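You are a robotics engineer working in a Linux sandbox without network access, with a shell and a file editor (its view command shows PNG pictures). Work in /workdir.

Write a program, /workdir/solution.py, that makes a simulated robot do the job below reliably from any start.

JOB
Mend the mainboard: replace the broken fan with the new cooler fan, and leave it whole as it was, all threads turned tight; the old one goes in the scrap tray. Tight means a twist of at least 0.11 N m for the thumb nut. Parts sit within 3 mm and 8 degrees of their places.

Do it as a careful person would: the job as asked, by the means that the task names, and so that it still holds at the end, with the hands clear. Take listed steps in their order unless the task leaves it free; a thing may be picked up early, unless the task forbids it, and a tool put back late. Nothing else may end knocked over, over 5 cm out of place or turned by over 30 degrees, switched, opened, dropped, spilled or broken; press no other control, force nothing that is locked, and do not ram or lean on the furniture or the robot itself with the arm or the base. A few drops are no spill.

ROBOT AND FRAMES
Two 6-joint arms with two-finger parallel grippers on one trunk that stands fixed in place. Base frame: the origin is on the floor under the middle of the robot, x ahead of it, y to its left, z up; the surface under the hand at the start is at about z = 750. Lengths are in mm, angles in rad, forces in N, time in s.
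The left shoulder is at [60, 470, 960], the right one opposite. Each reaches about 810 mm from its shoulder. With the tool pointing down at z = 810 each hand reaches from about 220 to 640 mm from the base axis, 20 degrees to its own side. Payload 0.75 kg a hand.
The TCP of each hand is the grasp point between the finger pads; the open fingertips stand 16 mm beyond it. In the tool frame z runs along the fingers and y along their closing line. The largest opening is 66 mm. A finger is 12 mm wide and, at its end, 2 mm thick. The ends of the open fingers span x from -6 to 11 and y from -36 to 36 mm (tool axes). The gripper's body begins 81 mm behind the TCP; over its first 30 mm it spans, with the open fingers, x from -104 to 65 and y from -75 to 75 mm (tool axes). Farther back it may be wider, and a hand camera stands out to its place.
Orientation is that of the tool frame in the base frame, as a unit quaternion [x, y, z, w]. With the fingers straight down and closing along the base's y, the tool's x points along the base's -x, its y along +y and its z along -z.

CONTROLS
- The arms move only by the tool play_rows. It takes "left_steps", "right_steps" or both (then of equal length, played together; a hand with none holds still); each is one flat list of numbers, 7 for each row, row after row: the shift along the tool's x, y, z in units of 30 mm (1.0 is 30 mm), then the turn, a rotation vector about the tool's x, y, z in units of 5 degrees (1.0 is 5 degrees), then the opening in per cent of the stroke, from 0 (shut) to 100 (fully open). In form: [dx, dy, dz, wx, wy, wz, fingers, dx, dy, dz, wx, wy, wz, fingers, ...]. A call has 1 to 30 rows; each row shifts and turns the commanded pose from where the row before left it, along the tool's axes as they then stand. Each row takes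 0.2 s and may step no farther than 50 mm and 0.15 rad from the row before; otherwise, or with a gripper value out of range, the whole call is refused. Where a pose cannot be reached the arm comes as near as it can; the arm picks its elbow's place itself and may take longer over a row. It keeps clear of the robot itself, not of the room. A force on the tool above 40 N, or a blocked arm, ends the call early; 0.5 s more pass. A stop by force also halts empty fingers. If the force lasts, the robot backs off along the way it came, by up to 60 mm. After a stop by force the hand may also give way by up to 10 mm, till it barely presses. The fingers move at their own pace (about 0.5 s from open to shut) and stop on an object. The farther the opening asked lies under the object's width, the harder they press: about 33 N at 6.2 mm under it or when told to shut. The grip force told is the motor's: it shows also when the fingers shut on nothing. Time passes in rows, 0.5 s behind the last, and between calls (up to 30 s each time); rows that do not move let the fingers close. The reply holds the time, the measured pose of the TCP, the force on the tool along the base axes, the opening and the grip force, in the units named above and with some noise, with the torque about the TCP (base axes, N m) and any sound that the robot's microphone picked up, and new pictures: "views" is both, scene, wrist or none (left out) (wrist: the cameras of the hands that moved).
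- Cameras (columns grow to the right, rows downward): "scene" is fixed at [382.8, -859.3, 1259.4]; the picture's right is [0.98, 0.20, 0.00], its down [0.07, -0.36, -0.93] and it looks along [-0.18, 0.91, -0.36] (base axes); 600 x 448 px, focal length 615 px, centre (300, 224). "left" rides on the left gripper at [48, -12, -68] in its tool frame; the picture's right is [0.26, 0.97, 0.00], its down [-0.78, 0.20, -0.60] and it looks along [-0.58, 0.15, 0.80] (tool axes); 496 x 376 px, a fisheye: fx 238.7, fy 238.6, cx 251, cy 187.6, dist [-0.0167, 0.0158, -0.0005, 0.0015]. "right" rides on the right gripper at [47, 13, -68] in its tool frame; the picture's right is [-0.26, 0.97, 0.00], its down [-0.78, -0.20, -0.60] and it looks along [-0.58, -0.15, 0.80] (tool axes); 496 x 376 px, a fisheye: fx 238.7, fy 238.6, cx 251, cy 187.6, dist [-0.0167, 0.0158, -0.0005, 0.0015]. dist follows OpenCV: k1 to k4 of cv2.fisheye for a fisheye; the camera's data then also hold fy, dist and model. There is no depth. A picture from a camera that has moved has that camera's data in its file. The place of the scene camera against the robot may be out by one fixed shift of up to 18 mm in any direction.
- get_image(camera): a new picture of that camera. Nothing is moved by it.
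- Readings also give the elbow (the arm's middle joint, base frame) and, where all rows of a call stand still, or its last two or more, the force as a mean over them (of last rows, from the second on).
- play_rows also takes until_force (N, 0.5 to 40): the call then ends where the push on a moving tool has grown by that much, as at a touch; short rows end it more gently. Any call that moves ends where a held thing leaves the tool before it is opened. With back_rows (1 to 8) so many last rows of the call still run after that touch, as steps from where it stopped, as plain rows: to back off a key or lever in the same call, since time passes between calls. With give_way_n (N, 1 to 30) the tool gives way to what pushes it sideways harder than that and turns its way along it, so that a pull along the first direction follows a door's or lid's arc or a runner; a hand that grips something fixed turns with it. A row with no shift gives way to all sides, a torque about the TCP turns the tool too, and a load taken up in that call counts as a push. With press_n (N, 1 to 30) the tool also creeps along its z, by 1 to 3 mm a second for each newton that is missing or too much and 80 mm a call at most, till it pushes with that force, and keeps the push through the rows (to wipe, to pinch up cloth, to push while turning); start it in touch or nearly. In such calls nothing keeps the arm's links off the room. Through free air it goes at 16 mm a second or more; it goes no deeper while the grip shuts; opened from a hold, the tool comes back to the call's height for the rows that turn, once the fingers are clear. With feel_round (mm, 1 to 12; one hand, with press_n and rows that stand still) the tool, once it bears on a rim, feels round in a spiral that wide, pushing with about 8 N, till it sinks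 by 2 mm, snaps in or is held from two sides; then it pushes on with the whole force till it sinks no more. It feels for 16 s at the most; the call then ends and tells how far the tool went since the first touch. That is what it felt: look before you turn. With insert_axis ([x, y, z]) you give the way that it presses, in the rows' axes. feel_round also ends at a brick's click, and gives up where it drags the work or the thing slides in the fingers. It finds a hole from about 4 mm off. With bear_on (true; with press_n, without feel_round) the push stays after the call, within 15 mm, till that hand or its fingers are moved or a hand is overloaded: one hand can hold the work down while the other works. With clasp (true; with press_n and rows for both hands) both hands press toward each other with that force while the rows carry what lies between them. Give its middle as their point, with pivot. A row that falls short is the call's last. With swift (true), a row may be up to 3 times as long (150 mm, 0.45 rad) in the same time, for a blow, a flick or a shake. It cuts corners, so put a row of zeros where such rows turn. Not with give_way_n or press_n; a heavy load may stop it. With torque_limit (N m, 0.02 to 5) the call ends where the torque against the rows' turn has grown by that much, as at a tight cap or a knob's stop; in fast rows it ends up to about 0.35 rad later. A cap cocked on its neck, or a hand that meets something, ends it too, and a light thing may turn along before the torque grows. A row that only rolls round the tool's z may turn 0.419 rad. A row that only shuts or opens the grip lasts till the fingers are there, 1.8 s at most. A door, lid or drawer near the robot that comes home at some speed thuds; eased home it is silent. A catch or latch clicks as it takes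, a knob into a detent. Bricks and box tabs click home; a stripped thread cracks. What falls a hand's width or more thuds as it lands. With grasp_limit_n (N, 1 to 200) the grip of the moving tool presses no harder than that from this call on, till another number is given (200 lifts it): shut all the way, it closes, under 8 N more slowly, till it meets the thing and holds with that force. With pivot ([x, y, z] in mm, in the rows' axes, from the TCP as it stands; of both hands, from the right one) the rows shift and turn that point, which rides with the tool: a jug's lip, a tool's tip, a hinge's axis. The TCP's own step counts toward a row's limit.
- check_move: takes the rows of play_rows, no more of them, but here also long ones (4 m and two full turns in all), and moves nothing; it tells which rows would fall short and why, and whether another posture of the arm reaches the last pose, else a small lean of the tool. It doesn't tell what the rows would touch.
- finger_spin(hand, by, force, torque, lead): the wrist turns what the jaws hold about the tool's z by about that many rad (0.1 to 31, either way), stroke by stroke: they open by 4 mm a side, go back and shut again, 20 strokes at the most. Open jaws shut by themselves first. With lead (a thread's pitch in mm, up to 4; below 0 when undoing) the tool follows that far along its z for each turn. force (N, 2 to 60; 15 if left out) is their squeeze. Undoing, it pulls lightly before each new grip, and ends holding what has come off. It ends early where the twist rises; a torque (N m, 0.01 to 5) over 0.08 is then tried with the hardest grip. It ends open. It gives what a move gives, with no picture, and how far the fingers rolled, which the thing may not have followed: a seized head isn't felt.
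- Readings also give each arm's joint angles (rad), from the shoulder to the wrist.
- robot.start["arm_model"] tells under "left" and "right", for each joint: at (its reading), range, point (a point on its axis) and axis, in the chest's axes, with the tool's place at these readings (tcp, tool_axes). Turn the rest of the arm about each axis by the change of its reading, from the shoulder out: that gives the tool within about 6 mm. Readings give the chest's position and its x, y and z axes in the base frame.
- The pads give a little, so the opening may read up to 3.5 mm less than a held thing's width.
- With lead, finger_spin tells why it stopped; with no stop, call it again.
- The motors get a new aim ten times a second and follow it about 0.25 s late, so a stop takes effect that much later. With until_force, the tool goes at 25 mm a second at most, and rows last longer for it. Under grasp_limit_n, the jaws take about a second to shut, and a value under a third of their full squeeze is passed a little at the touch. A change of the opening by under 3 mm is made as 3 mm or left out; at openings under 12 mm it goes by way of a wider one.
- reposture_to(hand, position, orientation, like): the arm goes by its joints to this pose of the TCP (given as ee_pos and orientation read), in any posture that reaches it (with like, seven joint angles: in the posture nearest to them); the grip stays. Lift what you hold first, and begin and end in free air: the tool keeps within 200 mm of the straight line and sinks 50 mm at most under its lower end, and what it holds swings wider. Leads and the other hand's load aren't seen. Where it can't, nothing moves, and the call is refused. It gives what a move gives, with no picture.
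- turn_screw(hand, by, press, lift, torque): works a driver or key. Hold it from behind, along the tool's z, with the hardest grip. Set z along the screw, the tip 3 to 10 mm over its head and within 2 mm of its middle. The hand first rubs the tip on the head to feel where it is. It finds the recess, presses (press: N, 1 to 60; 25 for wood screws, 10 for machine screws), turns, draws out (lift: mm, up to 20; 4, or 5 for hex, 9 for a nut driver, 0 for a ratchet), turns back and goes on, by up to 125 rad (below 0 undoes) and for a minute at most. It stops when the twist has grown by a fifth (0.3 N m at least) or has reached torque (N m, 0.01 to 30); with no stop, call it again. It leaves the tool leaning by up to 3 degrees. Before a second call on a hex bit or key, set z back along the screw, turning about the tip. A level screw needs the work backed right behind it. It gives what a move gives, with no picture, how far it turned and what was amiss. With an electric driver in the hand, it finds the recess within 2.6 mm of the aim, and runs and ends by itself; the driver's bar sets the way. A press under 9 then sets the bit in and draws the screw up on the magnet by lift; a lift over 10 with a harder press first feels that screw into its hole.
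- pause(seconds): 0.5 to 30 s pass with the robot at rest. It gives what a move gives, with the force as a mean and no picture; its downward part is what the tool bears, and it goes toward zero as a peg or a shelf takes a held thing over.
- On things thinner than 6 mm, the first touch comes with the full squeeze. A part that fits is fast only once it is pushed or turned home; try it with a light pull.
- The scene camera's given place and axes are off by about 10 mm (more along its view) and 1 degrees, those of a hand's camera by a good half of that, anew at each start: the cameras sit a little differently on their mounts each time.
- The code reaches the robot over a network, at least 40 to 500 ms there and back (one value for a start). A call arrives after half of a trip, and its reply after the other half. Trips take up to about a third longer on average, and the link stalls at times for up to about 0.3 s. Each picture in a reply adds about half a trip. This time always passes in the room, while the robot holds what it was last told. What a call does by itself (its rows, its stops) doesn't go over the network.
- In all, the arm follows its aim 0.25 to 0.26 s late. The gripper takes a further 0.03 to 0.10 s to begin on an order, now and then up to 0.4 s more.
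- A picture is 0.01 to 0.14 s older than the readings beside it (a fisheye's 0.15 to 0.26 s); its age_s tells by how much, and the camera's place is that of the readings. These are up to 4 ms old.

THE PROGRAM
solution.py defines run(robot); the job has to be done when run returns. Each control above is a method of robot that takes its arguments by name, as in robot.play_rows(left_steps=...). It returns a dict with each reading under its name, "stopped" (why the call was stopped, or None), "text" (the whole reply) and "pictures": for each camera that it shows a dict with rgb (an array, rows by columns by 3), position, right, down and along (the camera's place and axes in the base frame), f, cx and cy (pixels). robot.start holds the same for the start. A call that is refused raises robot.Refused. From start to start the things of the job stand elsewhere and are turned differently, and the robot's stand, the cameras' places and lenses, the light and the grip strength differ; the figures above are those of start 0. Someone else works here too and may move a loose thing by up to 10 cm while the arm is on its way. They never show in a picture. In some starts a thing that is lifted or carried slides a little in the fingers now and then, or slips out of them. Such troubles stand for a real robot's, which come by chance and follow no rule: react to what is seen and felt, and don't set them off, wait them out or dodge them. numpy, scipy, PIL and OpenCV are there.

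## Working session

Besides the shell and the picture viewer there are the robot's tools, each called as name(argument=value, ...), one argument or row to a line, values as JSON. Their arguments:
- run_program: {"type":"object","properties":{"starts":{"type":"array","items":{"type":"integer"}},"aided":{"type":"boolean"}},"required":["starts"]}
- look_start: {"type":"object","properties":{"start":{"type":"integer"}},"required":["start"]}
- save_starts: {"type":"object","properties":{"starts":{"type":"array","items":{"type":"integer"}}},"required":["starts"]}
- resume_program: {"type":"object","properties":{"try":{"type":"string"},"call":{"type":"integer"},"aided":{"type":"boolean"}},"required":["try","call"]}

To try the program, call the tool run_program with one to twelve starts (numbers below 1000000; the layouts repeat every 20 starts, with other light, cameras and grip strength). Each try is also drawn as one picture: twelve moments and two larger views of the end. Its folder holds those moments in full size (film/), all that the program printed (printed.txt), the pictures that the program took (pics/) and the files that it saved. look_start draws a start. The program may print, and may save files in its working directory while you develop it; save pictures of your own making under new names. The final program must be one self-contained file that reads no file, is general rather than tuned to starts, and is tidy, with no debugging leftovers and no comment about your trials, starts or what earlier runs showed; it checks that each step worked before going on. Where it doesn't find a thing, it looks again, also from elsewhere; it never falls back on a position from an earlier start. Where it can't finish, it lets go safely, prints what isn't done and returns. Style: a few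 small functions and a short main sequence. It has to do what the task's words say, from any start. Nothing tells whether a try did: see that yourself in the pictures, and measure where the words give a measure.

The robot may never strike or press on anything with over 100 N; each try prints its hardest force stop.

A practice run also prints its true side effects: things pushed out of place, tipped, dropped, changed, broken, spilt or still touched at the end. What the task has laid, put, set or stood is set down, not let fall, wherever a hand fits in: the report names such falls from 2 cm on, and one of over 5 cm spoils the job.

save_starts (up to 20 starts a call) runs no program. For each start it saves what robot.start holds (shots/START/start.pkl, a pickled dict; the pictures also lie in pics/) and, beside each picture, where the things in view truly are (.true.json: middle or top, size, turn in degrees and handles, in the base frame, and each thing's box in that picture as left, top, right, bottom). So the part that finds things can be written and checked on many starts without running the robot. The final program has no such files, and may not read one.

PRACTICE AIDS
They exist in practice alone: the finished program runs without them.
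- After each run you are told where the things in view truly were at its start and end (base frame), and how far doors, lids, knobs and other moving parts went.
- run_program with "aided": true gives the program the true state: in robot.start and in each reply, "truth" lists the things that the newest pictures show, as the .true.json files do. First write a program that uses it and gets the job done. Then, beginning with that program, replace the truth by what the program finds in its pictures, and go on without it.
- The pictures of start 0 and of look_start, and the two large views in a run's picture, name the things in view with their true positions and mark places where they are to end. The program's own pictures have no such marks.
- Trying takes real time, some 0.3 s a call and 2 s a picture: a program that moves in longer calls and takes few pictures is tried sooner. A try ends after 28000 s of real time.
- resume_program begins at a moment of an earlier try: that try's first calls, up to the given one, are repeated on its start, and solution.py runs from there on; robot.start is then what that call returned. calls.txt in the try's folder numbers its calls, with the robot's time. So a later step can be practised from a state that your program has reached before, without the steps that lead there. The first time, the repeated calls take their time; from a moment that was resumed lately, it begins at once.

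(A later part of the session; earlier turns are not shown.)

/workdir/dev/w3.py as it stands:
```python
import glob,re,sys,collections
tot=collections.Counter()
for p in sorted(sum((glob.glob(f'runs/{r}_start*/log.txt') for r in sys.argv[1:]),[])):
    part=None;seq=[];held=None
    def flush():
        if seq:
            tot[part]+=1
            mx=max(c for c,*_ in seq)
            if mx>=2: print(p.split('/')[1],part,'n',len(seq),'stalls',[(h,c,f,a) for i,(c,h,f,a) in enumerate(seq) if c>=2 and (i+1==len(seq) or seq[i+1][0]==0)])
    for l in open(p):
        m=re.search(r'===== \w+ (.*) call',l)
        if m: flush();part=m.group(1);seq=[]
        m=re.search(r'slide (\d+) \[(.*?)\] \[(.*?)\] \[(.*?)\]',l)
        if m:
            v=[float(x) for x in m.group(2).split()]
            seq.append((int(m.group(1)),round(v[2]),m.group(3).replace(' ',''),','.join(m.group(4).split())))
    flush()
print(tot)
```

run_program(
  starts=[1005,1035,1045,46,47,48,49,50,51,52,53,54],
  aided=true,
)

```text
start 1005: the program ran to its end; ended at 1649 s after 402 calls; force stops 0; side effects: none; picture: runs/038_start1005/film.png
truly, at the start (base frame, mm): mainboard middle [396.0, -343.0, 805.0], turned -96.0 degrees; cooler fan middle [406.0, -118.0, 757.0], turned -76.0 degrees; air duct middle [396.0, -343.0, 820.0], turned -96.0 degrees; dust filter middle [396.0, -343.0, 831.0], turned -96.0 degrees; fan grille middle [396.0, -343.0, 840.0], turned -96.0 degrees; brass spacer middle [378.0, -321.0, 849.0], turned -96.0 degrees; brass spacer middle [413.0, -365.0, 849.0], turned -96.0 degrees; thumb nut middle [378.0, -321.0, 860.0], turned -96.0 degrees; thumb nut middle [413.0, -365.0, 860.0], turned -96.0 degrees; broken fan middle [396.0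, -343.0, 805.0], turned -96.0 degrees; scrap top [413.0, 64.0, 754.0], turned 71.0 degrees; flat screwdriver middle [620.0, 480.0, 1295.0], turned -90.0 degrees; hard drive middle [593.0, -366.0, 760.0], turned -91.0 degrees; torch middle [730.0, 480.0, 1302.0], turned -78.0 degrees; hard drive middle [592.0, -495.0, 760.0], turned -89.0 degrees; computer side cover middle [781.0, 620.0, 905.0], turned -87.0 degrees
truly, at the end (base frame, mm): mainboard middle [396.0, -343.0, 805.0], turned -96.0 degrees; cooler fan middle [406.0, -118.0, 757.0], turned -76.0 degrees; air duct middle [396.0, -343.0, 820.0], turned -96.0 degrees; dust filter middle [396.0, -343.0, 831.0], turned -96.0 degrees; fan grille middle [396.0, -343.0, 840.0], turned -96.0 degrees; brass spacer middle [378.0, -321.0, 849.0], turned -96.0 degrees; brass spacer middle [413.0, -365.0, 849.0], turned -96.0 degrees; thumb nut middle [378.0, -321.0, 860.0], turned -96.0 degrees; thumb nut middle [413.0, -365.0, 860.0], turned -96.0 degrees; broken fan middle [396.0, -343.0, 805.0], turned -96.0 degrees; scrap top [413.0, 64.0, 754.0], turned 71.0 degrees; cross screwdriver middle [535.0, -655.0, 765.0], turned -86.0 degrees; hard drive middle [592.0, -495.0, 760.0], turned -89.0 degrees; hard drive middle [593.0, -366.0, 760.0], turned -91.0 degrees; scrap tray middle [413.0, 64.0, 765.0], turned 71.0 degrees; usb stick middle [600.0, -670.0, 754.0], turned -80.0 degrees
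truly, parts that move: dock clone button slides from 0 (shut) to 2 (open) mm: -0 at the start, -0 to -0 on the way, -0 at the end; label print button slides from 0 (shut) to 2 (open) mm: -0 at the start, -0 to -0 on the way, -0 at the end
Mishap: the left hand's camera cannot make out the mainboard.
Mishap: the left hand's camera cannot make out the mainboard.
Mishap: the left hand's camera cannot make out the mainboard.
Mishap: the left hand's camera cannot make out the mainboard.
Mishap: the left hand's camera cannot make out the mainboard.
Mishap: the left hand's camera cannot make out the mainboard.
Mishap: the left hand's camera cannot make out the mainboard.
Mishap: the left hand's camera cannot make out the mainboard.
Mishap: the left hand's camera cannot make out the mainboard.
Mishap: the left hand's camera cannot make out the mainboard.
Not done: get_ready (cooler fan), lay_aside (thumb nut), lay_aside (thumb nut), lay_aside (spacer), lay_aside (spacer), lay_aside (grille), lay_aside (dust filter), lay_aside (air duct), scrap (broken fan), put_on (cooler fan), put_on (air duct), put_on (dust filter), put_on (grille), put_on (spacer), put_on (spacer), put_on (thumb nut), put_on (thumb nut)

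start 1035: the program ran to its end; ended at 1491 s after 896 calls; force stops 0; side effects: none; picture: runs/038_start1035/film.png
truly, at the start (base frame, mm): mainboard middle [297.0, -286.0, 805.0], turned -87.0 degrees; cooler fan middle [372.0, -90.0, 757.0], turned -89.0 degrees; air duct middle [297.0, -286.0, 820.0], turned -87.0 degrees; dust filter middle [297.0, -286.0, 831.0], turned -87.0 degrees; fan grille middle [297.0, -286.0, 840.0], turned -87.0 degrees; brass spacer middle [276.0, -267.0, 849.0], turned -87.0 degrees; brass spacer middle [319.0, -305.0, 849.0], turned -87.0 degrees; thumb nut middle [276.0, -267.0, 860.0], turned -87.0 degrees; thumb nut middle [319.0, -305.0, 860.0], turned -87.0 degrees; broken fan middle [297.0, -286.0, 805.0], turned -87.0 degrees; scrap top [314.0, 104.0, 754.0], turned -2.0 degrees; torch middle [630.0, 530.0, 1302.0], turned -78.0 degrees; hard drive middle [492.0, -445.0, 760.0], turned -89.0 degrees; hard drive middle [493.0, -316.0, 760.0], turned -91.0 degrees; computer side cover middle [680.0, 670.0, 905.0], turned -87.0 degrees; cross screwdriver middle [435.0, -605.0, 765.0], turned -86.0 degrees
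truly, at the end (base frame, mm): mainboard middle [296.0, -287.0, 805.0], turned -87.0 degrees; cooler fan middle [295.0, -287.0, 805.0], turned -87.0 degrees; air duct middle [296.0, -287.0, 820.0], turned -87.0 degrees; dust filter middle [296.0, -287.0, 831.0], turned -87.0 degrees; fan grille middle [296.0, -287.0, 840.0], turned -87.0 degrees; brass spacer middle [275.0, -268.0, 849.0], turned -87.0 degrees; brass spacer middle [317.0, -305.0, 849.0], turned -87.0 degrees; thumb nut middle [275.0, -268.0, 860.0], turned -176.0 degrees; thumb nut middle [317.0, -306.0, 860.0], turned -109.0 degrees; broken fan middle [319.0, 106.0, 761.0], turned -86.0 degrees; scrap top [314.0, 104.0, 754.0], turned -2.0 degrees; cross screwdriver middle [435.0, -605.0, 765.0], turned -86.0 degrees; hard drive middle [492.0, -445.0, 760.0], turned -89.0 degrees; usb stick middle [500.0, -620.0, 754.0], turned -80.0 degrees; scrap tray middle [314.0, 104.0, 765.0], turned -2.0 degrees; dock clone button middle [559.0, -535.0, 777.0], slid to -0.0 (shut 0.0, open 2.0)
truly, parts that move: dock clone button slides from 0 (shut) to 2 (open) mm: -0 at the start, -0 to -0 on the way, -0 at the end; dock test button slides from 0 (shut) to 2 (open) mm: -0 at the start, -0 to -0 on the way, -0 at the end; dock erase button slides from 0 (shut) to 2 (open) mm: -0 at the start, -0 to -0 on the way, -0 at the end
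The fan is replaced and both thumb nuts are tight.

start 1045: the program ran to its end; ended at 1499 s after 963 calls; force stops 0; side effects: none; picture: runs/038_start1045/film.png
truly, at the start (base frame, mm): mainboard middle [396.0, -343.0, 805.0], turned -96.0 degrees; cooler fan middle [406.0, -118.0, 757.0], turned -76.0 degrees; air duct middle [396.0, -343.0, 820.0], turned -96.0 degrees; dust filter middle [396.0, -343.0, 831.0], turned -96.0 degrees; fan grille middle [396.0, -343.0, 840.0], turned -96.0 degrees; brass spacer middle [378.0, -321.0, 849.0], turned -96.0 degrees; brass spacer middle [413.0, -365.0, 849.0], turned -96.0 degrees; thumb nut middle [378.0, -321.0, 860.0], turned -96.0 degrees; thumb nut middle [413.0, -365.0, 860.0], turned -96.0 degrees; broken fan middle [396.0, -343.0, 805.0], turned -96.0 degrees; scrap top [413.0, 64.0, 754.0], turned 71.0 degrees; hard drive middle [593.0, -366.0, 760.0], turned -91.0 degrees; hard drive middle [592.0, -495.0, 760.0], turned -89.0 degrees; cross screwdriver middle [535.0, -655.0, 765.0], turned -86.0 degrees; hard drive middle [592.0, -235.0, 760.0], turned -88.0 degrees; computer side cover middle [780.0, 620.0, 905.0], turned -87.0 degrees
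truly, at the end (base frame, mm): mainboard middle [394.0, -343.0, 805.0], turned -96.0 degrees; cooler fan middle [394.0, -343.0, 805.0], turned -96.0 degrees; air duct middle [393.0, -343.0, 820.0], turned -96.0 degrees; dust filter middle [393.0, -343.0, 831.0], turned -96.0 degrees; fan grille middle [394.0, -342.0, 840.0], turned -96.0 degrees; brass spacer middle [376.0, -321.0, 849.0], turned -96.0 degrees; brass spacer middle [412.0, -364.0, 849.0], turned -96.0 degrees; thumb nut middle [376.0, -321.0, 860.0], turned -136.0 degrees; thumb nut middle [412.0, -364.0, 860.0], turned -128.0 degrees; broken fan middle [416.0, 59.0, 761.0], turned -96.0 degrees; scrap top [413.0, 64.0, 754.0], turned 71.0 degrees; cross screwdriver middle [535.0, -655.0, 765.0], turned -86.0 degrees; hard drive middle [592.0, -495.0, 760.0], turned -89.0 degrees; hard drive middle [593.0, -366.0, 760.0], turned -91.0 degrees; scrap tray middle [413.0, 64.0, 765.0], turned 71.0 degrees; usb stick middle [600.0, -670.0, 754.0], turned -80.0 degrees
truly, parts that move: dock clone button slides from 0 (shut) to 2 (open) mm: -0 at the start, -0 to -0 on the way, -0 at the end; label print button slides from 0 (shut) to 2 (open) mm: -0 at the start, -0 to -0 on the way, -0 at the end; dock test button slides from 0 (shut) to 2 (open) mm: -0 at the start, -0 to -0 on the way, -0 at the end; dock erase button slides from 0 (shut) to 2 (open) mm: -0 at the start, -0 to -0 on the way, -0 at the end
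The fan is replaced and both thumb nuts are tight.

start 46: the program ran to its end; ended at 1495 s after 1011 calls; force stops 0; side effects: none; picture: runs/038_start46/film.png
truly, at the start (base frame, mm): mainboard middle [381.0, -109.0, 805.0], turned -76.0 degrees; cooler fan middle [427.0, 89.0, 757.0], turned -80.0 degrees; air duct middle [381.0, -109.0, 820.0], turned -76.0 degrees; dust filter middle [381.0, -109.0, 831.0], turned -76.0 degrees; fan grille middle [381.0, -109.0, 840.0], turned -76.0 degrees; brass spacer middle [357.0, -94.0, 849.0], turned -76.0 degrees; brass spacer middle [405.0, -124.0, 849.0], turned -76.0 degrees; thumb nut middle [357.0, -94.0, 860.0], turned -76.0 degrees; thumb nut middle [405.0, -124.0, 860.0], turned -76.0 degrees; broken fan middle [381.0, -109.0, 805.0], turned -76.0 degrees; scrap top [432.0, 186.0, 754.0], turned 82.0 degrees; scrap tray middle [432.0, 186.0, 765.0], turned 82.0 degrees; hard drive middle [593.0, -216.0, 760.0], turned -91.0 degrees; patch lead middle [603.0, 109.0, 753.0]; hard drive middle [592.0, -85.0, 760.0], turned -89.0 degrees; hard drive middle [592.0, -345.0, 760.0], turned -89.0 degrees
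truly, at the end (base frame, mm): mainboard middle [380.0, -110.0, 805.0], turned -76.0 degrees; cooler fan middle [379.0, -110.0, 805.0], turned -76.0 degrees; air duct middle [379.0, -110.0, 820.0], turned -76.0 degrees; dust filter middle [379.0, -110.0, 831.0], turned -76.0 degrees; fan grille middle [380.0, -110.0, 840.0], turned -76.0 degrees; brass spacer middle [356.0, -95.0, 849.0], turned -77.0 degrees; brass spacer middle [403.0, -124.0, 849.0], turned -76.0 degrees; thumb nut middle [355.0, -95.0, 860.0], turned -163.0 degrees; thumb nut middle [404.0, -125.0, 860.0], turned -163.0 degrees; broken fan middle [437.0, 184.0, 761.0], turned -75.0 degrees; cross screwdriver middle [535.0, -505.0, 765.0], turned -86.0 degrees; scrap tray middle [431.0, 189.0, 765.0], turned 83.0 degrees; usb stick middle [600.0, -520.0, 754.0], turned -80.0 degrees; dock test button middle [659.0, -480.0, 777.0], slid to -0.0 (shut 0.0, open 2.0); dock erase button middle [659.0, -525.0, 777.0], slid to -0.0 (shut 0.0, open 2.0); dock clone button middle [659.0, -435.0, 777.0], slid to -0.0 (shut 0.0, open 2.0)
truly, parts that move: dock clone button slides from 0 (shut) to 2 (open) mm: -0 at the start, -0 to -0 on the way, -0 at the end; dock test button slides from 0 (shut) to 2 (open) mm: -0 at the start, -0 to -0 on the way, -0 at the end; dock erase button slides from 0 (shut) to 2 (open) mm: -0 at the start, -0 to -0 on the way, -0 at the end; label print button slides from 0 (shut) to 2 (open) mm: -0 at the start, -0 to -0 on the way, -0 at the end
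The fan is replaced and both thumb nuts are tight.

start 47: the program ran to its end; ended at 1413 s after 917 calls; force stops 0; side effects: none; picture: runs/038_start47/film.png
truly, at the start (base frame, mm): mainboard middle [325.0, -176.0, 805.0], turned -83.0 degrees; cooler fan middle [367.0, 8.0, 757.0], turned -79.0 degrees; air duct middle [325.0, -176.0, 820.0], turned -83.0 degrees; dust filter middle [325.0, -176.0, 831.0], turned -83.0 degrees; fan grille middle [325.0, -176.0, 840.0], turned -83.0 degrees; brass spacer middle [303.0, -158.0, 849.0], turned -83.0 degrees; brass spacer middle [348.0, -193.0, 849.0], turned -83.0 degrees; thumb nut middle [303.0, -158.0, 860.0], turned -83.0 degrees; thumb nut middle [348.0, -193.0, 860.0], turned -83.0 degrees; broken fan middle [325.0, -176.0, 805.0], turned -83.0 degrees; scrap top [340.0, 135.0, 754.0], turned -92.0 degrees; scrap tray middle [340.0, 135.0, 765.0], turned -92.0 degrees; patch lead middle [552.0, 9.0, 753.0]; case screw middle [522.0, 173.0, 768.0], turned 10.0 degrees; steel parts dish middle [540.0, 185.0, 771.0], turned -90.0 degrees; hard drive middle [542.0, -185.0, 760.0], turned -88.0 degrees
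truly, at the end (base frame, mm): mainboard middle [325.0, -175.0, 805.0], turned -83.0 degrees; cooler fan middle [325.0, -175.0, 805.0], turned -83.0 degrees; air duct middle [325.0, -175.0, 820.0], turned -83.0 degrees; dust filter middle [325.0, -175.0, 831.0], turned -83.0 degrees; fan grille middle [325.0, -175.0, 840.0], turned -83.0 degrees; brass spacer middle [303.0, -158.0, 849.0], turned -83.0 degrees; brass spacer middle [347.0, -192.0, 849.0], turned -84.0 degrees; thumb nut middle [302.0, -157.0, 860.0], turned 161.0 degrees; thumb nut middle [347.0, -192.0, 860.0], turned -168.0 degrees; broken fan middle [343.0, 132.0, 761.0], turned -87.0 degrees; scrap top [340.0, 135.0, 754.0], turned -92.0 degrees; cross screwdriver middle [485.0, -605.0, 765.0], turned -86.0 degrees; hard drive middle [542.0, -445.0, 760.0], turned -89.0 degrees; scrap tray middle [340.0, 135.0, 765.0], turned -92.0 degrees; usb stick middle [550.0, -620.0, 754.0], turned -80.0 degrees; dock clone button middle [609.0, -535.0, 777.0], slid to -0.0 (shut 0.0, open 2.0)
truly, parts that move: dock clone button slides from 0 (shut) to 2 (open) mm: -0 at the start, -0 to -0 on the way, -0 at the end; dock test button slides from 0 (shut) to 2 (open) mm: -0 at the start, -0 to -0 on the way, -0 at the end; label print button slides from 0 (shut) to 2 (open) mm: -0 at the start, -0 to -0 on the way, -0 at the end; dock erase button slides from 0 (shut) to 2 (open) mm: -0 at the start, -0 to -0 on the way, -0 at the end
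Mishap: the broken fan is not where it was.
The fan is replaced and both thumb nuts are tight.

start 48: the program ran to its end; ended at 1588 s after 952 calls; force stops 0; side effects: none; picture: runs/038_start48/film.png
truly, at the start (base frame, mm): mainboard middle [322.0, -256.0, 805.0], turned -107.0 degrees; cooler fan middle [370.0, 5.0, 757.0], turned -82.0 degrees; air duct middle [322.0, -256.0, 820.0], turned -107.0 degrees; dust filter middle [322.0, -256.0, 831.0], turned -107.0 degrees; fan grille middle [322.0, -256.0, 840.0], turned -107.0 degrees; brass spacer middle [308.0, -231.0, 849.0], turned -107.0 degrees; brass spacer middle [335.0, -281.0, 849.0], turned -107.0 degrees; thumb nut middle [308.0, -231.0, 860.0], turned -107.0 degrees; thumb nut middle [335.0, -281.0, 860.0], turned -107.0 degrees; broken fan middle [322.0, -256.0, 805.0], turned -107.0 degrees; scrap top [352.0, 93.0, 754.0], turned -167.0 degrees; scrap tray middle [352.0, 93.0, 765.0], turned -167.0 degrees; patch lead middle [552.0, 9.0, 753.0]; cross screwdriver middle [485.0, -605.0, 765.0], turned -86.0 degrees; hard drive middle [542.0, -185.0, 760.0], turned -88.0 degrees; hard drive middle [542.0, -445.0, 760.0], turned -89.0 degrees
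truly, at the end (base frame, mm): mainboard middle [318.0, -259.0, 805.0], turned -107.0 degrees; cooler fan middle [318.0, -259.0, 805.0], turned -107.0 degrees; air duct middle [319.0, -259.0, 820.0], turned -107.0 degrees; dust filter middle [319.0, -259.0, 831.0], turned -107.0 degrees; fan grille middle [319.0, -259.0, 840.0], turned -107.0 degrees; brass spacer middle [305.0, -234.0, 849.0], turned -102.0 degrees; brass spacer middle [331.0, -283.0, 849.0], turned -107.0 degrees; thumb nut middle [305.0, -234.0, 860.0], turned 139.0 degrees; thumb nut middle [332.0, -284.0, 860.0], turned 98.0 degrees; broken fan middle [349.0, 99.0, 761.0], turned -108.0 degrees; scrap top [353.0, 96.0, 754.0], turned -168.0 degrees; cross screwdriver middle [485.0, -605.0, 765.0], turned -86.0 degrees; hard drive middle [542.0, -445.0, 760.0], turned -89.0 degrees; scrap tray middle [353.0, 96.0, 765.0], turned -168.0 degrees; usb stick middle [550.0, -620.0, 754.0], turned -80.0 degrees; dock clone button middle [609.0, -535.0, 777.0], slid to -0.0 (shut 0.0, open 2.0)
truly, parts that move: dock clone button slides from 0 (shut) to 2 (open) mm: -0 at the start, -0 to -0 on the way, -0 at the end; dock test button slides from 0 (shut) to 2 (open) mm: -0 at the start, -0 to -0 on the way, -0 at the end; dock erase button slides from 0 (shut) to 2 (open) mm: -0 at the start, -0 to -0 on the way, -0 at the end
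The fan is replaced and both thumb nuts are tight.

start 49: the program ran to its end; ended at 1924 s after 1040 calls; force stops 0; side effects: none; picture: runs/038_start49/film.png
truly, at the start (base frame, mm): mainboard middle [385.0, -126.0, 805.0], turned -96.0 degrees; cooler fan middle [420.0, 58.0, 757.0], turned -85.0 degrees; air duct middle [385.0, -126.0, 820.0], turned -96.0 degrees; dust filter middle [385.0, -126.0, 831.0], turned -96.0 degrees; fan grille middle [385.0, -126.0, 840.0], turned -96.0 degrees; brass spacer middle [367.0, -104.0, 849.0], turned -96.0 degrees; brass spacer middle [403.0, -148.0, 849.0], turned -96.0 degrees; thumb nut middle [367.0, -104.0, 860.0], turned -96.0 degrees; thumb nut middle [403.0, -148.0, 860.0], turned -96.0 degrees; broken fan middle [385.0, -126.0, 805.0], turned -96.0 degrees; scrap top [390.0, 235.0, 754.0], turned -92.0 degrees; scrap tray middle [390.0, 235.0, 765.0], turned -92.0 degrees; patch lead middle [603.0, 109.0, 753.0]; hard drive middle [592.0, -85.0, 760.0], turned -89.0 degrees; case screw middle [572.0, 273.0, 768.0], turned 10.0 degrees; steel parts dish middle [590.0, 285.0, 771.0], turned -90.0 degrees
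truly, at the end (base frame, mm): mainboard middle [383.0, -127.0, 805.0], turned -96.0 degrees; cooler fan middle [383.0, -126.0, 805.0], turned -96.0 degrees; air duct middle [383.0, -127.0, 820.0], turned -96.0 degrees; dust filter middle [383.0, -127.0, 831.0], turned -96.0 degrees; fan grille middle [383.0, -127.0, 840.0], turned -96.0 degrees; brass spacer middle [365.0, -105.0, 849.0], turned -96.0 degrees; brass spacer middle [401.0, -148.0, 849.0], turned -96.0 degrees; thumb nut middle [365.0, -105.0, 860.0], turned 168.0 degrees; thumb nut middle [401.0, -149.0, 860.0], turned 180.0 degrees; broken fan middle [394.0, 230.0, 761.0], turned -95.0 degrees; scrap top [390.0, 235.0, 754.0], turned -92.0 degrees; scrap tray middle [390.0, 235.0, 765.0], turned -92.0 degrees; cross screwdriver middle [535.0, -505.0, 765.0], turned -86.0 degrees; usb stick middle [600.0, -520.0, 754.0], turned -80.0 degrees; dock test button middle [659.0, -480.0, 777.0], slid to -0.0 (shut 0.0, open 2.0); dock erase button middle [659.0, -525.0, 777.0], slid to -0.0 (shut 0.0, open 2.0)
truly, parts that move: dock test button slides from 0 (shut) to 2 (open) mm: -0 at the start, -0 to -0 on the way, -0 at the end; dock clone button slides from 0 (shut) to 2 (open) mm: -0 at the start, -0 to -0 on the way, -0 at the end; label print button slides from 0 (shut) to 2 (open) mm: -0 at the start, -0 to -0 on the way, -0 at the end; dock erase button slides from 0 (shut) to 2 (open) mm: -0 at the start, -0 to -0 on the way, -0 at the end
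Mishap: the spacer is not where it was.
The fan is replaced and both thumb nuts are tight.

start 50: the program ran to its end; ended at 1550 s after 1031 calls; force stops 0; side effects: none; picture: runs/038_start50/film.png
truly, at the start (base frame, mm): mainboard middle [450.0, -266.0, 805.0], turned -88.0 degrees; cooler fan middle [504.0, -41.0, 757.0], turned -83.0 degrees; air duct middle [450.0, -266.0, 820.0], turned -88.0 degrees; dust filter middle [450.0, -266.0, 831.0], turned -88.0 degrees; fan grille middle [450.0, -266.0, 840.0], turned -88.0 degrees; brass spacer middle [429.0, -247.0, 849.0], turned -88.0 degrees; brass spacer middle [471.0, -285.0, 849.0], turned -88.0 degrees; thumb nut middle [429.0, -247.0, 860.0], turned -88.0 degrees; thumb nut middle [471.0, -285.0, 860.0], turned -88.0 degrees; broken fan middle [450.0, -266.0, 805.0], turned -88.0 degrees; scrap top [440.0, 135.0, 754.0], turned -92.0 degrees; scrap tray middle [440.0, 135.0, 765.0], turned -92.0 degrees; patch lead middle [652.0, 9.0, 753.0]; steel parts dish middle [640.0, 185.0, 771.0], turned -90.0 degrees; hard drive middle [642.0, -185.0, 760.0], turned -89.0 degrees; cross screwdriver middle [585.0, -605.0, 765.0], turned -86.0 degrees
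truly, at the end (base frame, mm): mainboard middle [447.0, -269.0, 805.0], turned -89.0 degrees; cooler fan middle [448.0, -269.0, 805.0], turned -89.0 degrees; air duct middle [447.0, -269.0, 820.0], turned -89.0 degrees; dust filter middle [447.0, -269.0, 831.0], turned -89.0 degrees; fan grille middle [447.0, -269.0, 840.0], turned -89.0 degrees; brass spacer middle [427.0, -249.0, 849.0], turned -77.0 degrees; brass spacer middle [468.0, -289.0, 849.0], turned -89.0 degrees; thumb nut middle [427.0, -249.0, 860.0], turned -177.0 degrees; thumb nut middle [468.0, -289.0, 860.0], turned -167.0 degrees; broken fan middle [445.0, 129.0, 761.0], turned -87.0 degrees; scrap top [440.0, 135.0, 754.0], turned -92.0 degrees; cross screwdriver middle [585.0, -605.0, 765.0], turned -86.0 degrees; scrap tray middle [440.0, 135.0, 765.0], turned -92.0 degrees; hard drive middle [642.0, -445.0, 760.0], turned -89.0 degrees; usb stick middle [650.0, -620.0, 754.0], turned -80.0 degrees; hard drive middle [643.0, -316.0, 760.0], turned -91.0 degrees
truly, parts that move: dock clone button slides from 0 (shut) to 2 (open) mm: -0 at the start, -0 to -0 on the way, -0 at the end; label print button slides from 0 (shut) to 2 (open) mm: -0 at the start, -0 to -0 on the way, -0 at the end; dock erase button slides from 0 (shut) to 2 (open) mm: -0 at the start, -0 to -0 on the way, -0 at the end; dock test button slides from 0 (shut) to 2 (open) mm: -0 at the start, -0 to -0 on the way, -0 at the end
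The fan is replaced and both thumb nuts are tight.

start 51: the program ran to its end; ended at 1857 s after 1055 calls; force stops 0; side effects: none; picture: runs/038_start51/film.png
truly, at the start (base frame, mm): mainboard middle [328.0, -119.0, 805.0], turned -81.0 degrees; cooler fan middle [363.0, 71.0, 757.0], turned -81.0 degrees; air duct middle [328.0, -119.0, 820.0], turned -81.0 degrees; dust filter middle [328.0, -119.0, 831.0], turned -81.0 degrees; fan grille middle [328.0, -119.0, 840.0], turned -81.0 degrees; brass spacer middle [305.0, -103.0, 849.0], turned -81.0 degrees; brass spacer middle [351.0, -136.0, 849.0], turned -81.0 degrees; thumb nut middle [305.0, -103.0, 860.0], turned -81.0 degrees; thumb nut middle [351.0, -136.0, 860.0], turned -81.0 degrees; broken fan middle [328.0, -119.0, 805.0], turned -81.0 degrees; scrap top [340.0, 185.0, 754.0], turned -92.0 degrees; hard drive middle [543.0, -266.0, 760.0], turned -91.0 degrees; hard drive middle [542.0, -395.0, 760.0], turned -89.0 degrees; hard drive middle [542.0, -135.0, 760.0], turned -88.0 degrees; scrap tray middle [340.0, 185.0, 765.0], turned -92.0 degrees; label print button middle [705.0, -320.0, 822.0], slid to -0.0 (shut 0.0, open 2.0)
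truly, at the end (base frame, mm): mainboard middle [326.0, -121.0, 805.0], turned -81.0 degrees; cooler fan middle [326.0, -121.0, 805.0], turned -81.0 degrees; air duct middle [327.0, -121.0, 820.0], turned -80.0 degrees; dust filter middle [327.0, -121.0, 831.0], turned -80.0 degrees; fan grille middle [327.0, -121.0, 840.0], turned -80.0 degrees; brass spacer middle [304.0, -104.0, 849.0], turned -80.0 degrees; brass spacer middle [350.0, -137.0, 849.0], turned -80.0 degrees; thumb nut middle [304.0, -105.0, 860.0], turned -170.0 degrees; thumb nut middle [349.0, -138.0, 860.0], turned 175.0 degrees; broken fan middle [342.0, 180.0, 761.0], turned -80.0 degrees; scrap top [340.0, 185.0, 754.0], turned -92.0 degrees; cross screwdriver middle [485.0, -555.0, 765.0], turned -86.0 degrees; scrap tray middle [340.0, 185.0, 765.0], turned -92.0 degrees; hard drive middle [542.0, -395.0, 760.0], turned -89.0 degrees; usb stick middle [550.0, -570.0, 754.0], turned -80.0 degrees; dock clone button middle [609.0, -485.0, 777.0], slid to -0.0 (shut 0.0, open 2.0)
truly, parts that move: label print button slides from 0 (shut) to 2 (open) mm: -0 at the start, -0 to -0 on the way, -0 at the end; dock clone button slides from 0 (shut) to 2 (open) mm: -0 at the start, -0 to -0 on the way, -0 at the end; dock erase button slides from 0 (shut) to 2 (open) mm: -0 at the start, -0 to -0 on the way, -0 at the end
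The fan is replaced and both thumb nuts are tight.

start 52: the program ran to its end; ended at 1554 s after 1042 calls; force stops 0; side effects: none; picture: runs/038_start52/film.png
truly, at the start (base frame, mm): mainboard middle [381.0, -184.0, 805.0], turned -89.0 degrees; cooler fan middle [404.0, 54.0, 757.0], turned -79.0 degrees; air duct middle [381.0, -184.0, 820.0], turned -89.0 degrees; dust filter middle [381.0, -184.0, 831.0], turned -89.0 degrees; fan grille middle [381.0, -184.0, 840.0], turned -89.0 degrees; brass spacer middle [361.0, -164.0, 849.0], turned -89.0 degrees; brass spacer middle [402.0, -203.0, 849.0], turned -89.0 degrees; thumb nut middle [361.0, -164.0, 860.0], turned -89.0 degrees; thumb nut middle [402.0, -203.0, 860.0], turned -89.0 degrees; broken fan middle [381.0, -184.0, 805.0], turned -89.0 degrees; scrap top [390.0, 185.0, 754.0], turned -92.0 degrees; scrap tray middle [390.0, 185.0, 765.0], turned -92.0 degrees; patch lead middle [603.0, 59.0, 753.0]; hard drive middle [592.0, -135.0, 760.0], turned -89.0 degrees; right patch plug middle [668.0, -40.0, 757.0], turned -90.0 degrees; left patch plug middle [668.0, 60.0, 757.0], turned -90.0 degrees
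truly, at the end (base frame, mm): mainboard middle [379.0, -185.0, 805.0], turned -89.0 degrees; cooler fan middle [380.0, -184.0, 805.0], turned -89.0 degrees; air duct middle [379.0, -185.0, 820.0], turned -89.0 degrees; dust filter middle [379.0, -185.0, 831.0], turned -89.0 degrees; fan grille middle [380.0, -184.0, 840.0], turned -90.0 degrees; brass spacer middle [360.0, -165.0, 849.0], turned -120.0 degrees; brass spacer middle [400.0, -205.0, 849.0], turned -90.0 degrees; thumb nut middle [359.0, -165.0, 860.0], turned 176.0 degrees; thumb nut middle [400.0, -204.0, 860.0], turned 121.0 degrees; broken fan middle [396.0, 179.0, 761.0], turned -89.0 degrees; scrap top [390.0, 185.0, 754.0], turned -92.0 degrees; cross screwdriver middle [535.0, -555.0, 765.0], turned -86.0 degrees; scrap tray middle [390.0, 185.0, 765.0], turned -92.0 degrees; hard drive middle [592.0, -395.0, 760.0], turned -89.0 degrees; usb stick middle [600.0, -570.0, 754.0], turned -80.0 degrees; dock clone button middle [659.0, -485.0, 777.0], slid to -0.0 (shut 0.0, open 2.0)
truly, parts that move: dock clone button slides from 0 (shut) to 2 (open) mm: -0 at the start, -0 to -0 on the way, -0 at the end; dock erase button slides from 0 (shut) to 2 (open) mm: -0 at the start, -0 to -0 on the way, -0 at the end; dock test button slides from 0 (shut) to 2 (open) mm: -0 at the start, -0 to -0 on the way, -0 at the end; label print button slides from 0 (shut) to 2 (open) mm: -0 at the start, -0 to -0 on the way, -0 at the end
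Mishap: the thumb nut is not where it was.
The fan is replaced and both thumb nuts are tight.

start 53: the program ran to its end; ended at 1887 s after 1046 calls; force stops 0; side effects: none; picture: runs/038_start53/film.png
truly, at the start (base frame, mm): mainboard middle [374.0, -131.0, 805.0], turned -89.0 degrees; cooler fan middle [415.0, 64.0, 757.0], turned -78.0 degrees; air duct middle [374.0, -131.0, 820.0], turned -89.0 degrees; dust filter middle [374.0, -131.0, 831.0], turned -89.0 degrees; fan grille middle [374.0, -131.0, 840.0], turned -89.0 degrees; brass spacer middle [354.0, -111.0, 849.0], turned -89.0 degrees; brass spacer middle [394.0, -151.0, 849.0], turned -89.0 degrees; thumb nut middle [354.0, -111.0, 860.0], turned -89.0 degrees; thumb nut middle [394.0, -151.0, 860.0], turned -89.0 degrees; broken fan middle [374.0, -131.0, 805.0], turned -89.0 degrees; hard drive middle [592.0, -345.0, 760.0], turned -89.0 degrees; cross screwdriver middle [535.0, -505.0, 765.0], turned -86.0 degrees; hard drive middle [593.0, -216.0, 760.0], turned -91.0 degrees; dock clone button middle [659.0, -435.0, 777.0], slid to -0.0 (shut 0.0, open 2.0); dock test button middle [659.0, -480.0, 777.0], slid to -0.0 (shut 0.0, open 2.0); usb stick middle [600.0, -520.0, 754.0], turned -80.0 degrees
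truly, at the end (base frame, mm): mainboard middle [373.0, -132.0, 805.0], turned -90.0 degrees; cooler fan middle [373.0, -132.0, 805.0], turned -90.0 degrees; air duct middle [373.0, -132.0, 820.0], turned -90.0 degrees; dust filter middle [373.0, -132.0, 831.0], turned -90.0 degrees; fan grille middle [373.0, -132.0, 840.0], turned -90.0 degrees; brass spacer middle [352.0, -112.0, 849.0], turned -87.0 degrees; brass spacer middle [393.0, -152.0, 849.0], turned -77.0 degrees; thumb nut middle [352.0, -112.0, 860.0], turned -142.0 degrees; thumb nut middle [393.0, -152.0, 860.0], turned 168.0 degrees; broken fan middle [392.0, 229.0, 761.0], turned -90.0 degrees; scrap top [390.0, 235.0, 754.0], turned -92.0 degrees; scrap tray middle [390.0, 235.0, 765.0], turned -92.0 degrees; cross screwdriver middle [535.0, -505.0, 765.0], turned -86.0 degrees; usb stick middle [600.0, -520.0, 754.0], turned -80.0 degrees; hard drive middle [592.0, -345.0, 760.0], turned -89.0 degrees; dock test button middle [659.0, -480.0, 777.0], slid to -0.0 (shut 0.0, open 2.0)
truly, parts that move: dock clone button slides from 0 (shut) to 2 (open) mm: -0 at the start, -0 to -0 on the way, -0 at the end; dock test button slides from 0 (shut) to 2 (open) mm: -0 at the start, -0 to -0 on the way, -0 at the end; label print button slides from 0 (shut) to 2 (open) mm: -0 at the start, -0 to -0 on the way, -0 at the end; dock erase button slides from 0 (shut) to 2 (open) mm: -0 at the start, -0 to -0 on the way, -0 at the end
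Mishap: the cooler fan is not where it was.
The fan is replaced and both thumb nuts are tight.

start 54: the program ran to its end; ended at 1715 s after 1034 calls; force stops 0; side effects: none; picture: runs/038_start54/film.png
truly, at the start (base frame, mm): mainboard middle [331.0, -149.0, 805.0], turned -103.0 degrees; cooler fan middle [370.0, 155.0, 757.0], turned -82.0 degrees; air duct middle [331.0, -149.0, 820.0], turned -103.0 degrees; dust filter middle [331.0, -149.0, 831.0], turned -103.0 degrees; fan grille middle [331.0, -149.0, 840.0], turned -103.0 degrees; brass spacer middle [316.0, -125.0, 849.0], turned -103.0 degrees; brass spacer middle [346.0, -173.0, 849.0], turned -103.0 degrees; thumb nut middle [316.0, -125.0, 860.0], turned -103.0 degrees; thumb nut middle [346.0, -173.0, 860.0], turned -103.0 degrees; broken fan middle [331.0, -149.0, 805.0], turned -103.0 degrees; scrap top [345.0, 249.0, 754.0], turned -172.0 degrees; cross screwdriver middle [485.0, -455.0, 765.0], turned -86.0 degrees; usb stick middle [550.0, -470.0, 754.0], turned -80.0 degrees; hard drive middle [542.0, -295.0, 760.0], turned -89.0 degrees; dock clone button middle [609.0, -385.0, 777.0], slid to -0.0 (shut 0.0, open 2.0); dock test button middle [609.0, -430.0, 777.0], slid to -0.0 (shut 0.0, open 2.0)
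truly, at the end (base frame, mm): mainboard middle [329.0, -150.0, 805.0], turned -103.0 degrees; cooler fan middle [329.0, -150.0, 805.0], turned -103.0 degrees; air duct middle [329.0, -150.0, 820.0], turned -103.0 degrees; dust filter middle [329.0, -150.0, 831.0], turned -103.0 degrees; fan grille middle [329.0, -151.0, 840.0], turned -103.0 degrees; brass spacer middle [314.0, -126.0, 849.0], turned -104.0 degrees; brass spacer middle [344.0, -174.0, 849.0], turned -104.0 degrees; thumb nut middle [314.0, -126.0, 860.0], turned 43.0 degrees; thumb nut middle [344.0, -174.0, 860.0], turned 117.0 degrees; broken fan middle [341.0, 248.0, 761.0], turned -103.0 degrees; scrap top [345.0, 249.0, 754.0], turned -172.0 degrees; scrap tray middle [345.0, 249.0, 765.0], turned -172.0 degrees; cross screwdriver middle [485.0, -455.0, 765.0], turned -86.0 degrees; usb stick middle [550.0, -470.0, 754.0], turned -80.0 degrees; memory module middle [490.0, -670.0, 752.0], turned 2.0 degrees; dock erase button middle [609.0, -475.0, 777.0], slid to -0.0 (shut 0.0, open 2.0)
truly, parts that move: dock clone button slides from 0 (shut) to 2 (open) mm: -0 at the start, -0 to -0 on the way, -0 at the end; dock test button slides from 0 (shut) to 2 (open) mm: -0 at the start, -0 to -0 on the way, -0 at the end; dock erase button slides from 0 (shut) to 2 (open) mm: -0 at the start, -0 to -0 on the way, -0 at the end
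The fan is replaced and both thumb nuts are tight.
```

```bash
cd /workdir; awk '/MISHAP/{n++} n<1{print}' runs/038_start1005/log.txt | cut -c1-170 | tail -42; echo; awk '/aligned/{print; exit} {print}' runs/038_start1045/log.txt | cut -c1-170 | tail -26; ls runs/038_start1005/pics | head -30 | tr '\n' ' '
```

```text
   0 ===== get_ready cooler fan call 0
  12 look find_board<get_ready 4
  12   board 0.89 0 [ 0.74 -1.86 -2.86  0.76  0.79 -0.35]
  12   calibration [ 0.   -0.01 -0.01 -1.05  0.04  0.13] [ 0.14  0.   -0.46] 0.0 0.0 0.0
  19 look look_at<calibrate 6
  19   board 0.95 0 [ 8.99  6.01  1.47  0.99 -0.15 -0.63]
  19   calibration [ 0.   -0.39  0.18 -2.14  0.33 -2.42] [ 2.09 -0.22  1.52] 0.29 0.41 0.0
  23 look look_at<calibrate 8
  23   board 0.91 0 [ 1.34  0.3   0.08 -0.27 -0.07 -0.2 ]
  23   calibration [ 0.   -0.28  0.45 -2.24 -0.1  -1.9 ] [ 2.85  0.1  -0.86] 0.34 0.48 0.0
  30 look look_at<calibrate 10
  30   board 0.94 0 [-0.34  0.81  0.15  0.38 -0.05  0.05]
  30   calibration [-0.   -0.04  0.11 -2.18  0.22 -2.01] [ 3.26  0.63 -0.56] 0.35 0.67 0.0
  36 look look_at<calibrate 12
  36   board 0.9 0 [-2.34 -0.02  0.    0.2   0.26  0.04]
  36   calibration [-0.    0.06 -0.07 -2.33  0.3  -2.4 ] [3.79 1.03 0.08] 0.48 0.97 0.57
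  43 look look_at<calibrate 14
  43   board 0.91 0 [-0.58 -0.32 -0.26  0.06  0.16 -0.19]
  43   calibration [ 0.    0.1  -0.14 -2.39  0.35 -2.34] [3.78 0.94 0.08] 0.56 0.99 0.56
  59 look look_at<calibrate 17
  59   board 0.77 0 [-1.84  0.41  0.18 -0.03  0.42  0.16]
  59   calibration [-0.    0.08 -0.24 -2.37  0.39 -2.49] [3.7  1.06 0.08] 0.53 1.24 0.57
  66 look look_at<calibrate 19
  66   board 0.96 0 [ 2.    1.28 -0.08  0.19 -0.34 -0.01]
  66   calibration [ 0.    0.14 -0.24 -2.37  0.39 -2.52] [3.73 1.02 0.14] 0.75 1.61 0.57
  72 look look_at<calibrate 21
  72   board 0.85 0 [-0.8  -0.74  0.13 -0.05  0.48 -0.07]
  72   calibration [-0.    0.11 -0.22 -2.37  0.35 -2.49] [3.7  1.13 0.18] 0.65 1.64 0.58
  85 look look_at<calibrate 24
  94 look look_at<calibrate 26
 105 look look_at<calibrate 28
 116 look look_at<calibrate 30
 128 look look_at<calibrate 32
 148 look look_at<calibrate 35
 148   board 0.73 0 [-3.36 -5.34  7.49 -0.94 -0.64  0.26]
 148   calibration [-0.    0.11  0.12  0.8   0.49 -0.81] [-0.14 -0.03 -0.23] 0.0 0.02 0.0
 154 look look_at<calibrate 37
 154   board 0.85 0 [ 2.78  2.3   0.06  0.02 -0.46  0.03]
 154   calibration [ 0.    0.12  0.25  0.7   0.23 -0.38] [ 1.04  2.1  -2.83] 0.21 0.42 0.0
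 160 look look_at<calibrate 39
 160   board 0.79 0 [ 0.22  4.54 -4.16  0.53  0.05  0.24]

  67   calibration [ 0.    0.12 -0.12 -2.39  0.19 -2.25] [-7.22 -1.53  1.4 ] 0.24 0.71 0.51
  79 look look_at<calibrate 25
  79   board 0.74 0 [ 6.76 -2.99  0.34 -0.06 -0.28  0.83]
  79   calibration [ 0.   -0.    0.01  0.18  0.14  0.04] [-0.39 -0.   -0.52] 0.0 0.01 0.0
  82 look look_at<calibrate 27
  82   board 0.76 0 [ 0.16 -0.39  0.9  -0.11  0.14  0.46]
  82   calibration [-0.    0.43 -0.    2.16 -0.14 -2.77] [-1.53  0.01 -4.2 ] 0.53 0.5 0.0
  88 look look_at<calibrate 29
  88   board 0.78 0 [-8.42 -3.36 -1.29  0.03 -0.29  0.21]
  88   calibration [-0.    0.28 -0.1   2.1   0.36 -2.54] [ 8.03 -3.49 -9.47] 0.2 0.44 0.0
  93 look look_at<calibrate 31
  93   board 0.83 0 [-3.12  1.07 -2.34  0.28  0.41 -0.06]
  93   calibration [-0.    0.21 -0.25  3.36  0.44 -4.36] [ 8.16 -3.75 -7.41] 0.73 1.08 0.0
  98 look look_at<calibrate 33
  98   board 0.78 0 [ 4.97 -1.05  4.8  -0.58 -0.82  0.45]
  98   calibration [ 0.    0.34 -0.53  1.34  0.45 -1.32] [ 6.63 -3.99 -7.74] 1.14 1.8 0.55
 112 look look_at<calibrate 36
 112   board 0.83 0 [-0.08 -1.66  2.94 -0.34  0.11 -0.01]
 112   calibration [-0.    0.34 -0.4   1.73  0.41 -2.  ] [ 6.69 -4.14 -7.54] 0.9 2.15 0.57
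 118 look look_at<calibrate 38
 118   board 0.92 0 [-2.25  1.28 -2.24  0.15  0.14 -0.16]
 118   calibration [-0.    0.54 -0.81  1.85  0.57 -2.19] [ 6.65 -3.95 -7.73] 1.14 2.11 0.55
 123 look look_at<calibrate 40
 123   board 0.82 0 [ 0.58 -0.6   0.38  0.01  0.01 -0.08]
 123   calibration [ 0.    0.46 -0.73  1.82  0.57 -2.14] [ 6.63 -3.99 -7.69] 0.91 2.01 0.56
 123 aligned [0.73 0.64] [ 0.   -0.21 -0.69] [ 395.42 -344.61  750.16    0.      0.     -6.19]
000_left.json 000_left.png 000_right.json 000_right.png 000_scene.json 000_scene.png 005_right.json 005_right.png 009_right.json 009_right.png 011_right.json 011_right.png 015_right.json 015_right.png 018_right.json 018_right.png 021_right.json 021_right.png 026_right.json 026_right.png 029_right.json 029_right.png 032_right.json 032_right.png 037_left.json 037_left.png 040_left.json 040_left.png 043_left.json 043_left.png 
```

```bash
cd /workdir; python3 dev/w3.py 038 | cut -c1-220; for r in 028 038; do echo $r $(cat runs/${r}_start*/log.txt | grep -c "  slide") $(cat runs/${r}_start*/log.txt | grep -c "<line_up"); done; grep -h WORDS runs/038_start*/log.txt | cut -c1-200 | head; cat dev/v1.py
```

```text
038_start1035 cooler fan n 29 stalls [(45, 6, '2.6,1.1,3.3', '-0.16,-0.14')]
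038_start1035 spacer n 16 stalls [(1, 7, '-2.3,-1.4,11.2', '-0.42,-0.06')]
038_start1045 cooler fan n 37 stalls [(45, 5, '2.7,1.0,2.8', '-1.5,-0.55')]
038_start1045 grille n 17 stalls [(7, 4, '1.9,0.9,2.3', '-0.91,-0.24')]
038_start46 cooler fan n 31 stalls [(44, 3, '-6.6,-8.2,1.1', '-0.89,0.56')]
038_start46 spacer n 9 stalls [(1, 3, '3.5,1.8,2.9', '-1.5,0.89')]
038_start47 grille n 13 stalls [(7, 2, '1.5,1.7,3.2', '-1.47,-0.4')]
038_start48 dust filter n 15 stalls [(31, 2, '0.3,0.6,3.4', '0.75,-0.77')]
038_start49 dust filter n 15 stalls [(15, 2, '1.2,1.5,3.1', '-0.01,0.43')]
038_start50 cooler fan n 44 stalls [(49, 7, '6.8,2.9,4.0', '-1.5,-0.2'), (46, 2, '1.9,0.9,2.9', '-1.41,-0.36')]
038_start51 cooler fan n 58 stalls [(41, 3, '0.0,0.2,3.5', '-1.5,-0.49'), (19, 2, '1.3,-0.5,2.7', '-1.5,-0.42'), (12, 2, '0.9,1.8,2.8', '-1.5,-0.84'), (10, 2, '1.5,2.4,3.0', '-1.5,-0.66'), (2, 2, '1.0,0.6,3.2', '-1.5,-0.
038_start51 dust filter n 17 stalls [(31, 2, '1.5,0.7,3.1', '-1.5,0.14')]
038_start52 cooler fan n 30 stalls [(48, 7, '0.7,-0.3,4.0', '-1.5,0.19')]
038_start52 grille n 15 stalls [(8, 4, '0.5,-0.1,4.4', '-1.41,0.8')]
038_start53 dust filter n 18 stalls [(16, 5, '-2.1,-1.1,1.7', '0.03,-0.28')]
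038_start53 grille n 15 stalls [(0, 2, '3.4,2.7,4.4', '-1.21,-1.5')]
038_start54 air duct n 23 stalls [(44, 2, '4.3,4.7,-1.2', '-1.5,-0.05'), (31, 5, '5.7,6.4,-1.6', '-1.31,-0.82')]
Counter({'spacer': 22, 'cooler fan': 11, 'air duct': 11, 'dust filter': 11, 'grille': 11})
028 1329 125
038 1053 92
exec(open('/workdir/dev/lib.py').read())
ims=[]
for a in sys.argv[1:]:
    run,call=a.split(':'); s=[s for s in shots(run) if s['call']==int(call)][0]
    ims.append(label(view(s).lens['rgb'].copy(),a))
    print(a,s['tag'],[(t['name'],t.get('centre'),t.get('tilt')) for t in s['truth'] or [] if any(k in t['name'] for k in('filter','spacer','tray'))])
sheet(ims,3 if len(ims)>4 else 2)
```

```bash
cd /workdir; cat dev/lib.py; python3 dev/v1.py 038_start1005:24 038_start1005:26 038_start1005:28 038_start1005:30 038_start1005:32 038_start1005:35 | cut -c1-80
```

```text
import sys,pickle,glob,os,time
exec(''.join(open(p).read() for p in sorted(glob.glob('/workdir/src/[a-y]_*.py'))))
np.set_printoptions(precision=2,suppress=True,linewidth=200)
def show(T): return np.r_[T[:3, 3], np.degrees(turn_of(T))]
def log(*a): pass
def shots(run): return pickle.load(open(f'/workdir/runs/{run}/shots.pkl','rb'))
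def view(s): return View(s['pic'],s['tool'],s['mount'],s['width'])
def crop(v,c,h,k,marks=()):
    M=np.array([[k,0,k*(h-c[0])],[0,k,k*(h-c[1])]],float)
    im=cv2.warpAffine(v.lens['rgb'],M,(2*h*k,2*h*k),flags=cv2.INTER_CUBIC)
    for uv,col in marks:
        for u in uv: cv2.circle(im,tuple(np.round(M@np.r_[u,1]).astype(int).tolist()),1,col,-1)
    return im
def sheet(ims,cols,out='/workdir/v/z.png'):
    ims=list(ims)+[ims[0]*0]*(-len(ims)%cols)
    cv2.imwrite(out,np.vstack([np.hstack(ims[i:i+cols]) for i in range(0,len(ims),cols)])[...,::-1])
def label(im,t): cv2.putText(im,t,(3,14),0,.45,(255,0,255),1);return im
from PIL import Image
def shots(run):
    ss=pickle.load(open(f'/workdir/runs/{run}/shots.pkl','rb'))
    fs=sorted([f for f in glob.glob(f'/workdir/runs/{run}/pics/*.png') if not os.path.basename(f).startswith('000_')],key=lambda f:int(os.path.basename(f).split('_')[0]))
    if ss and 'rgb' not in ss[0]['pic']:
        if len(fs)!=len(ss): print('count',len(fs),len(ss))
        for s,f in zip(ss[::-1],fs[::-1]): s['file']=f
    return ss
def view(s):
    pic=dict(s['pic'])
    if 'rgb' not in pic: pic['rgb']=np.array(Image.open(s['file']).convert('RGB'))
    return View(pic,s['tool'],s['mount'],s['width'])
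def tr(s,name): return [t for t in s['truth'] or [] if t['name']==name]
038_start1005:24 look_at<calibrate [('dust filter', [396.0, -343.0, 831.0], 0), 
038_start1005:26 look_at<calibrate [('dust filter', [396.0, -343.0, 831.0], 0), 
038_start1005:28 look_at<calibrate [('dust filter', [396.0, -343.0, 831.0], 0), 
038_start1005:30 look_at<calibrate [('dust filter', [396.0, -343.0, 831.0], 0), 
038_start1005:32 look_at<calibrate [('dust filter', [396.0, -343.0, 831.0], 0), 
038_start1005:35 look_at<calibrate [('dust filter', [396.0, -343.0, 831.0], 0), 
```

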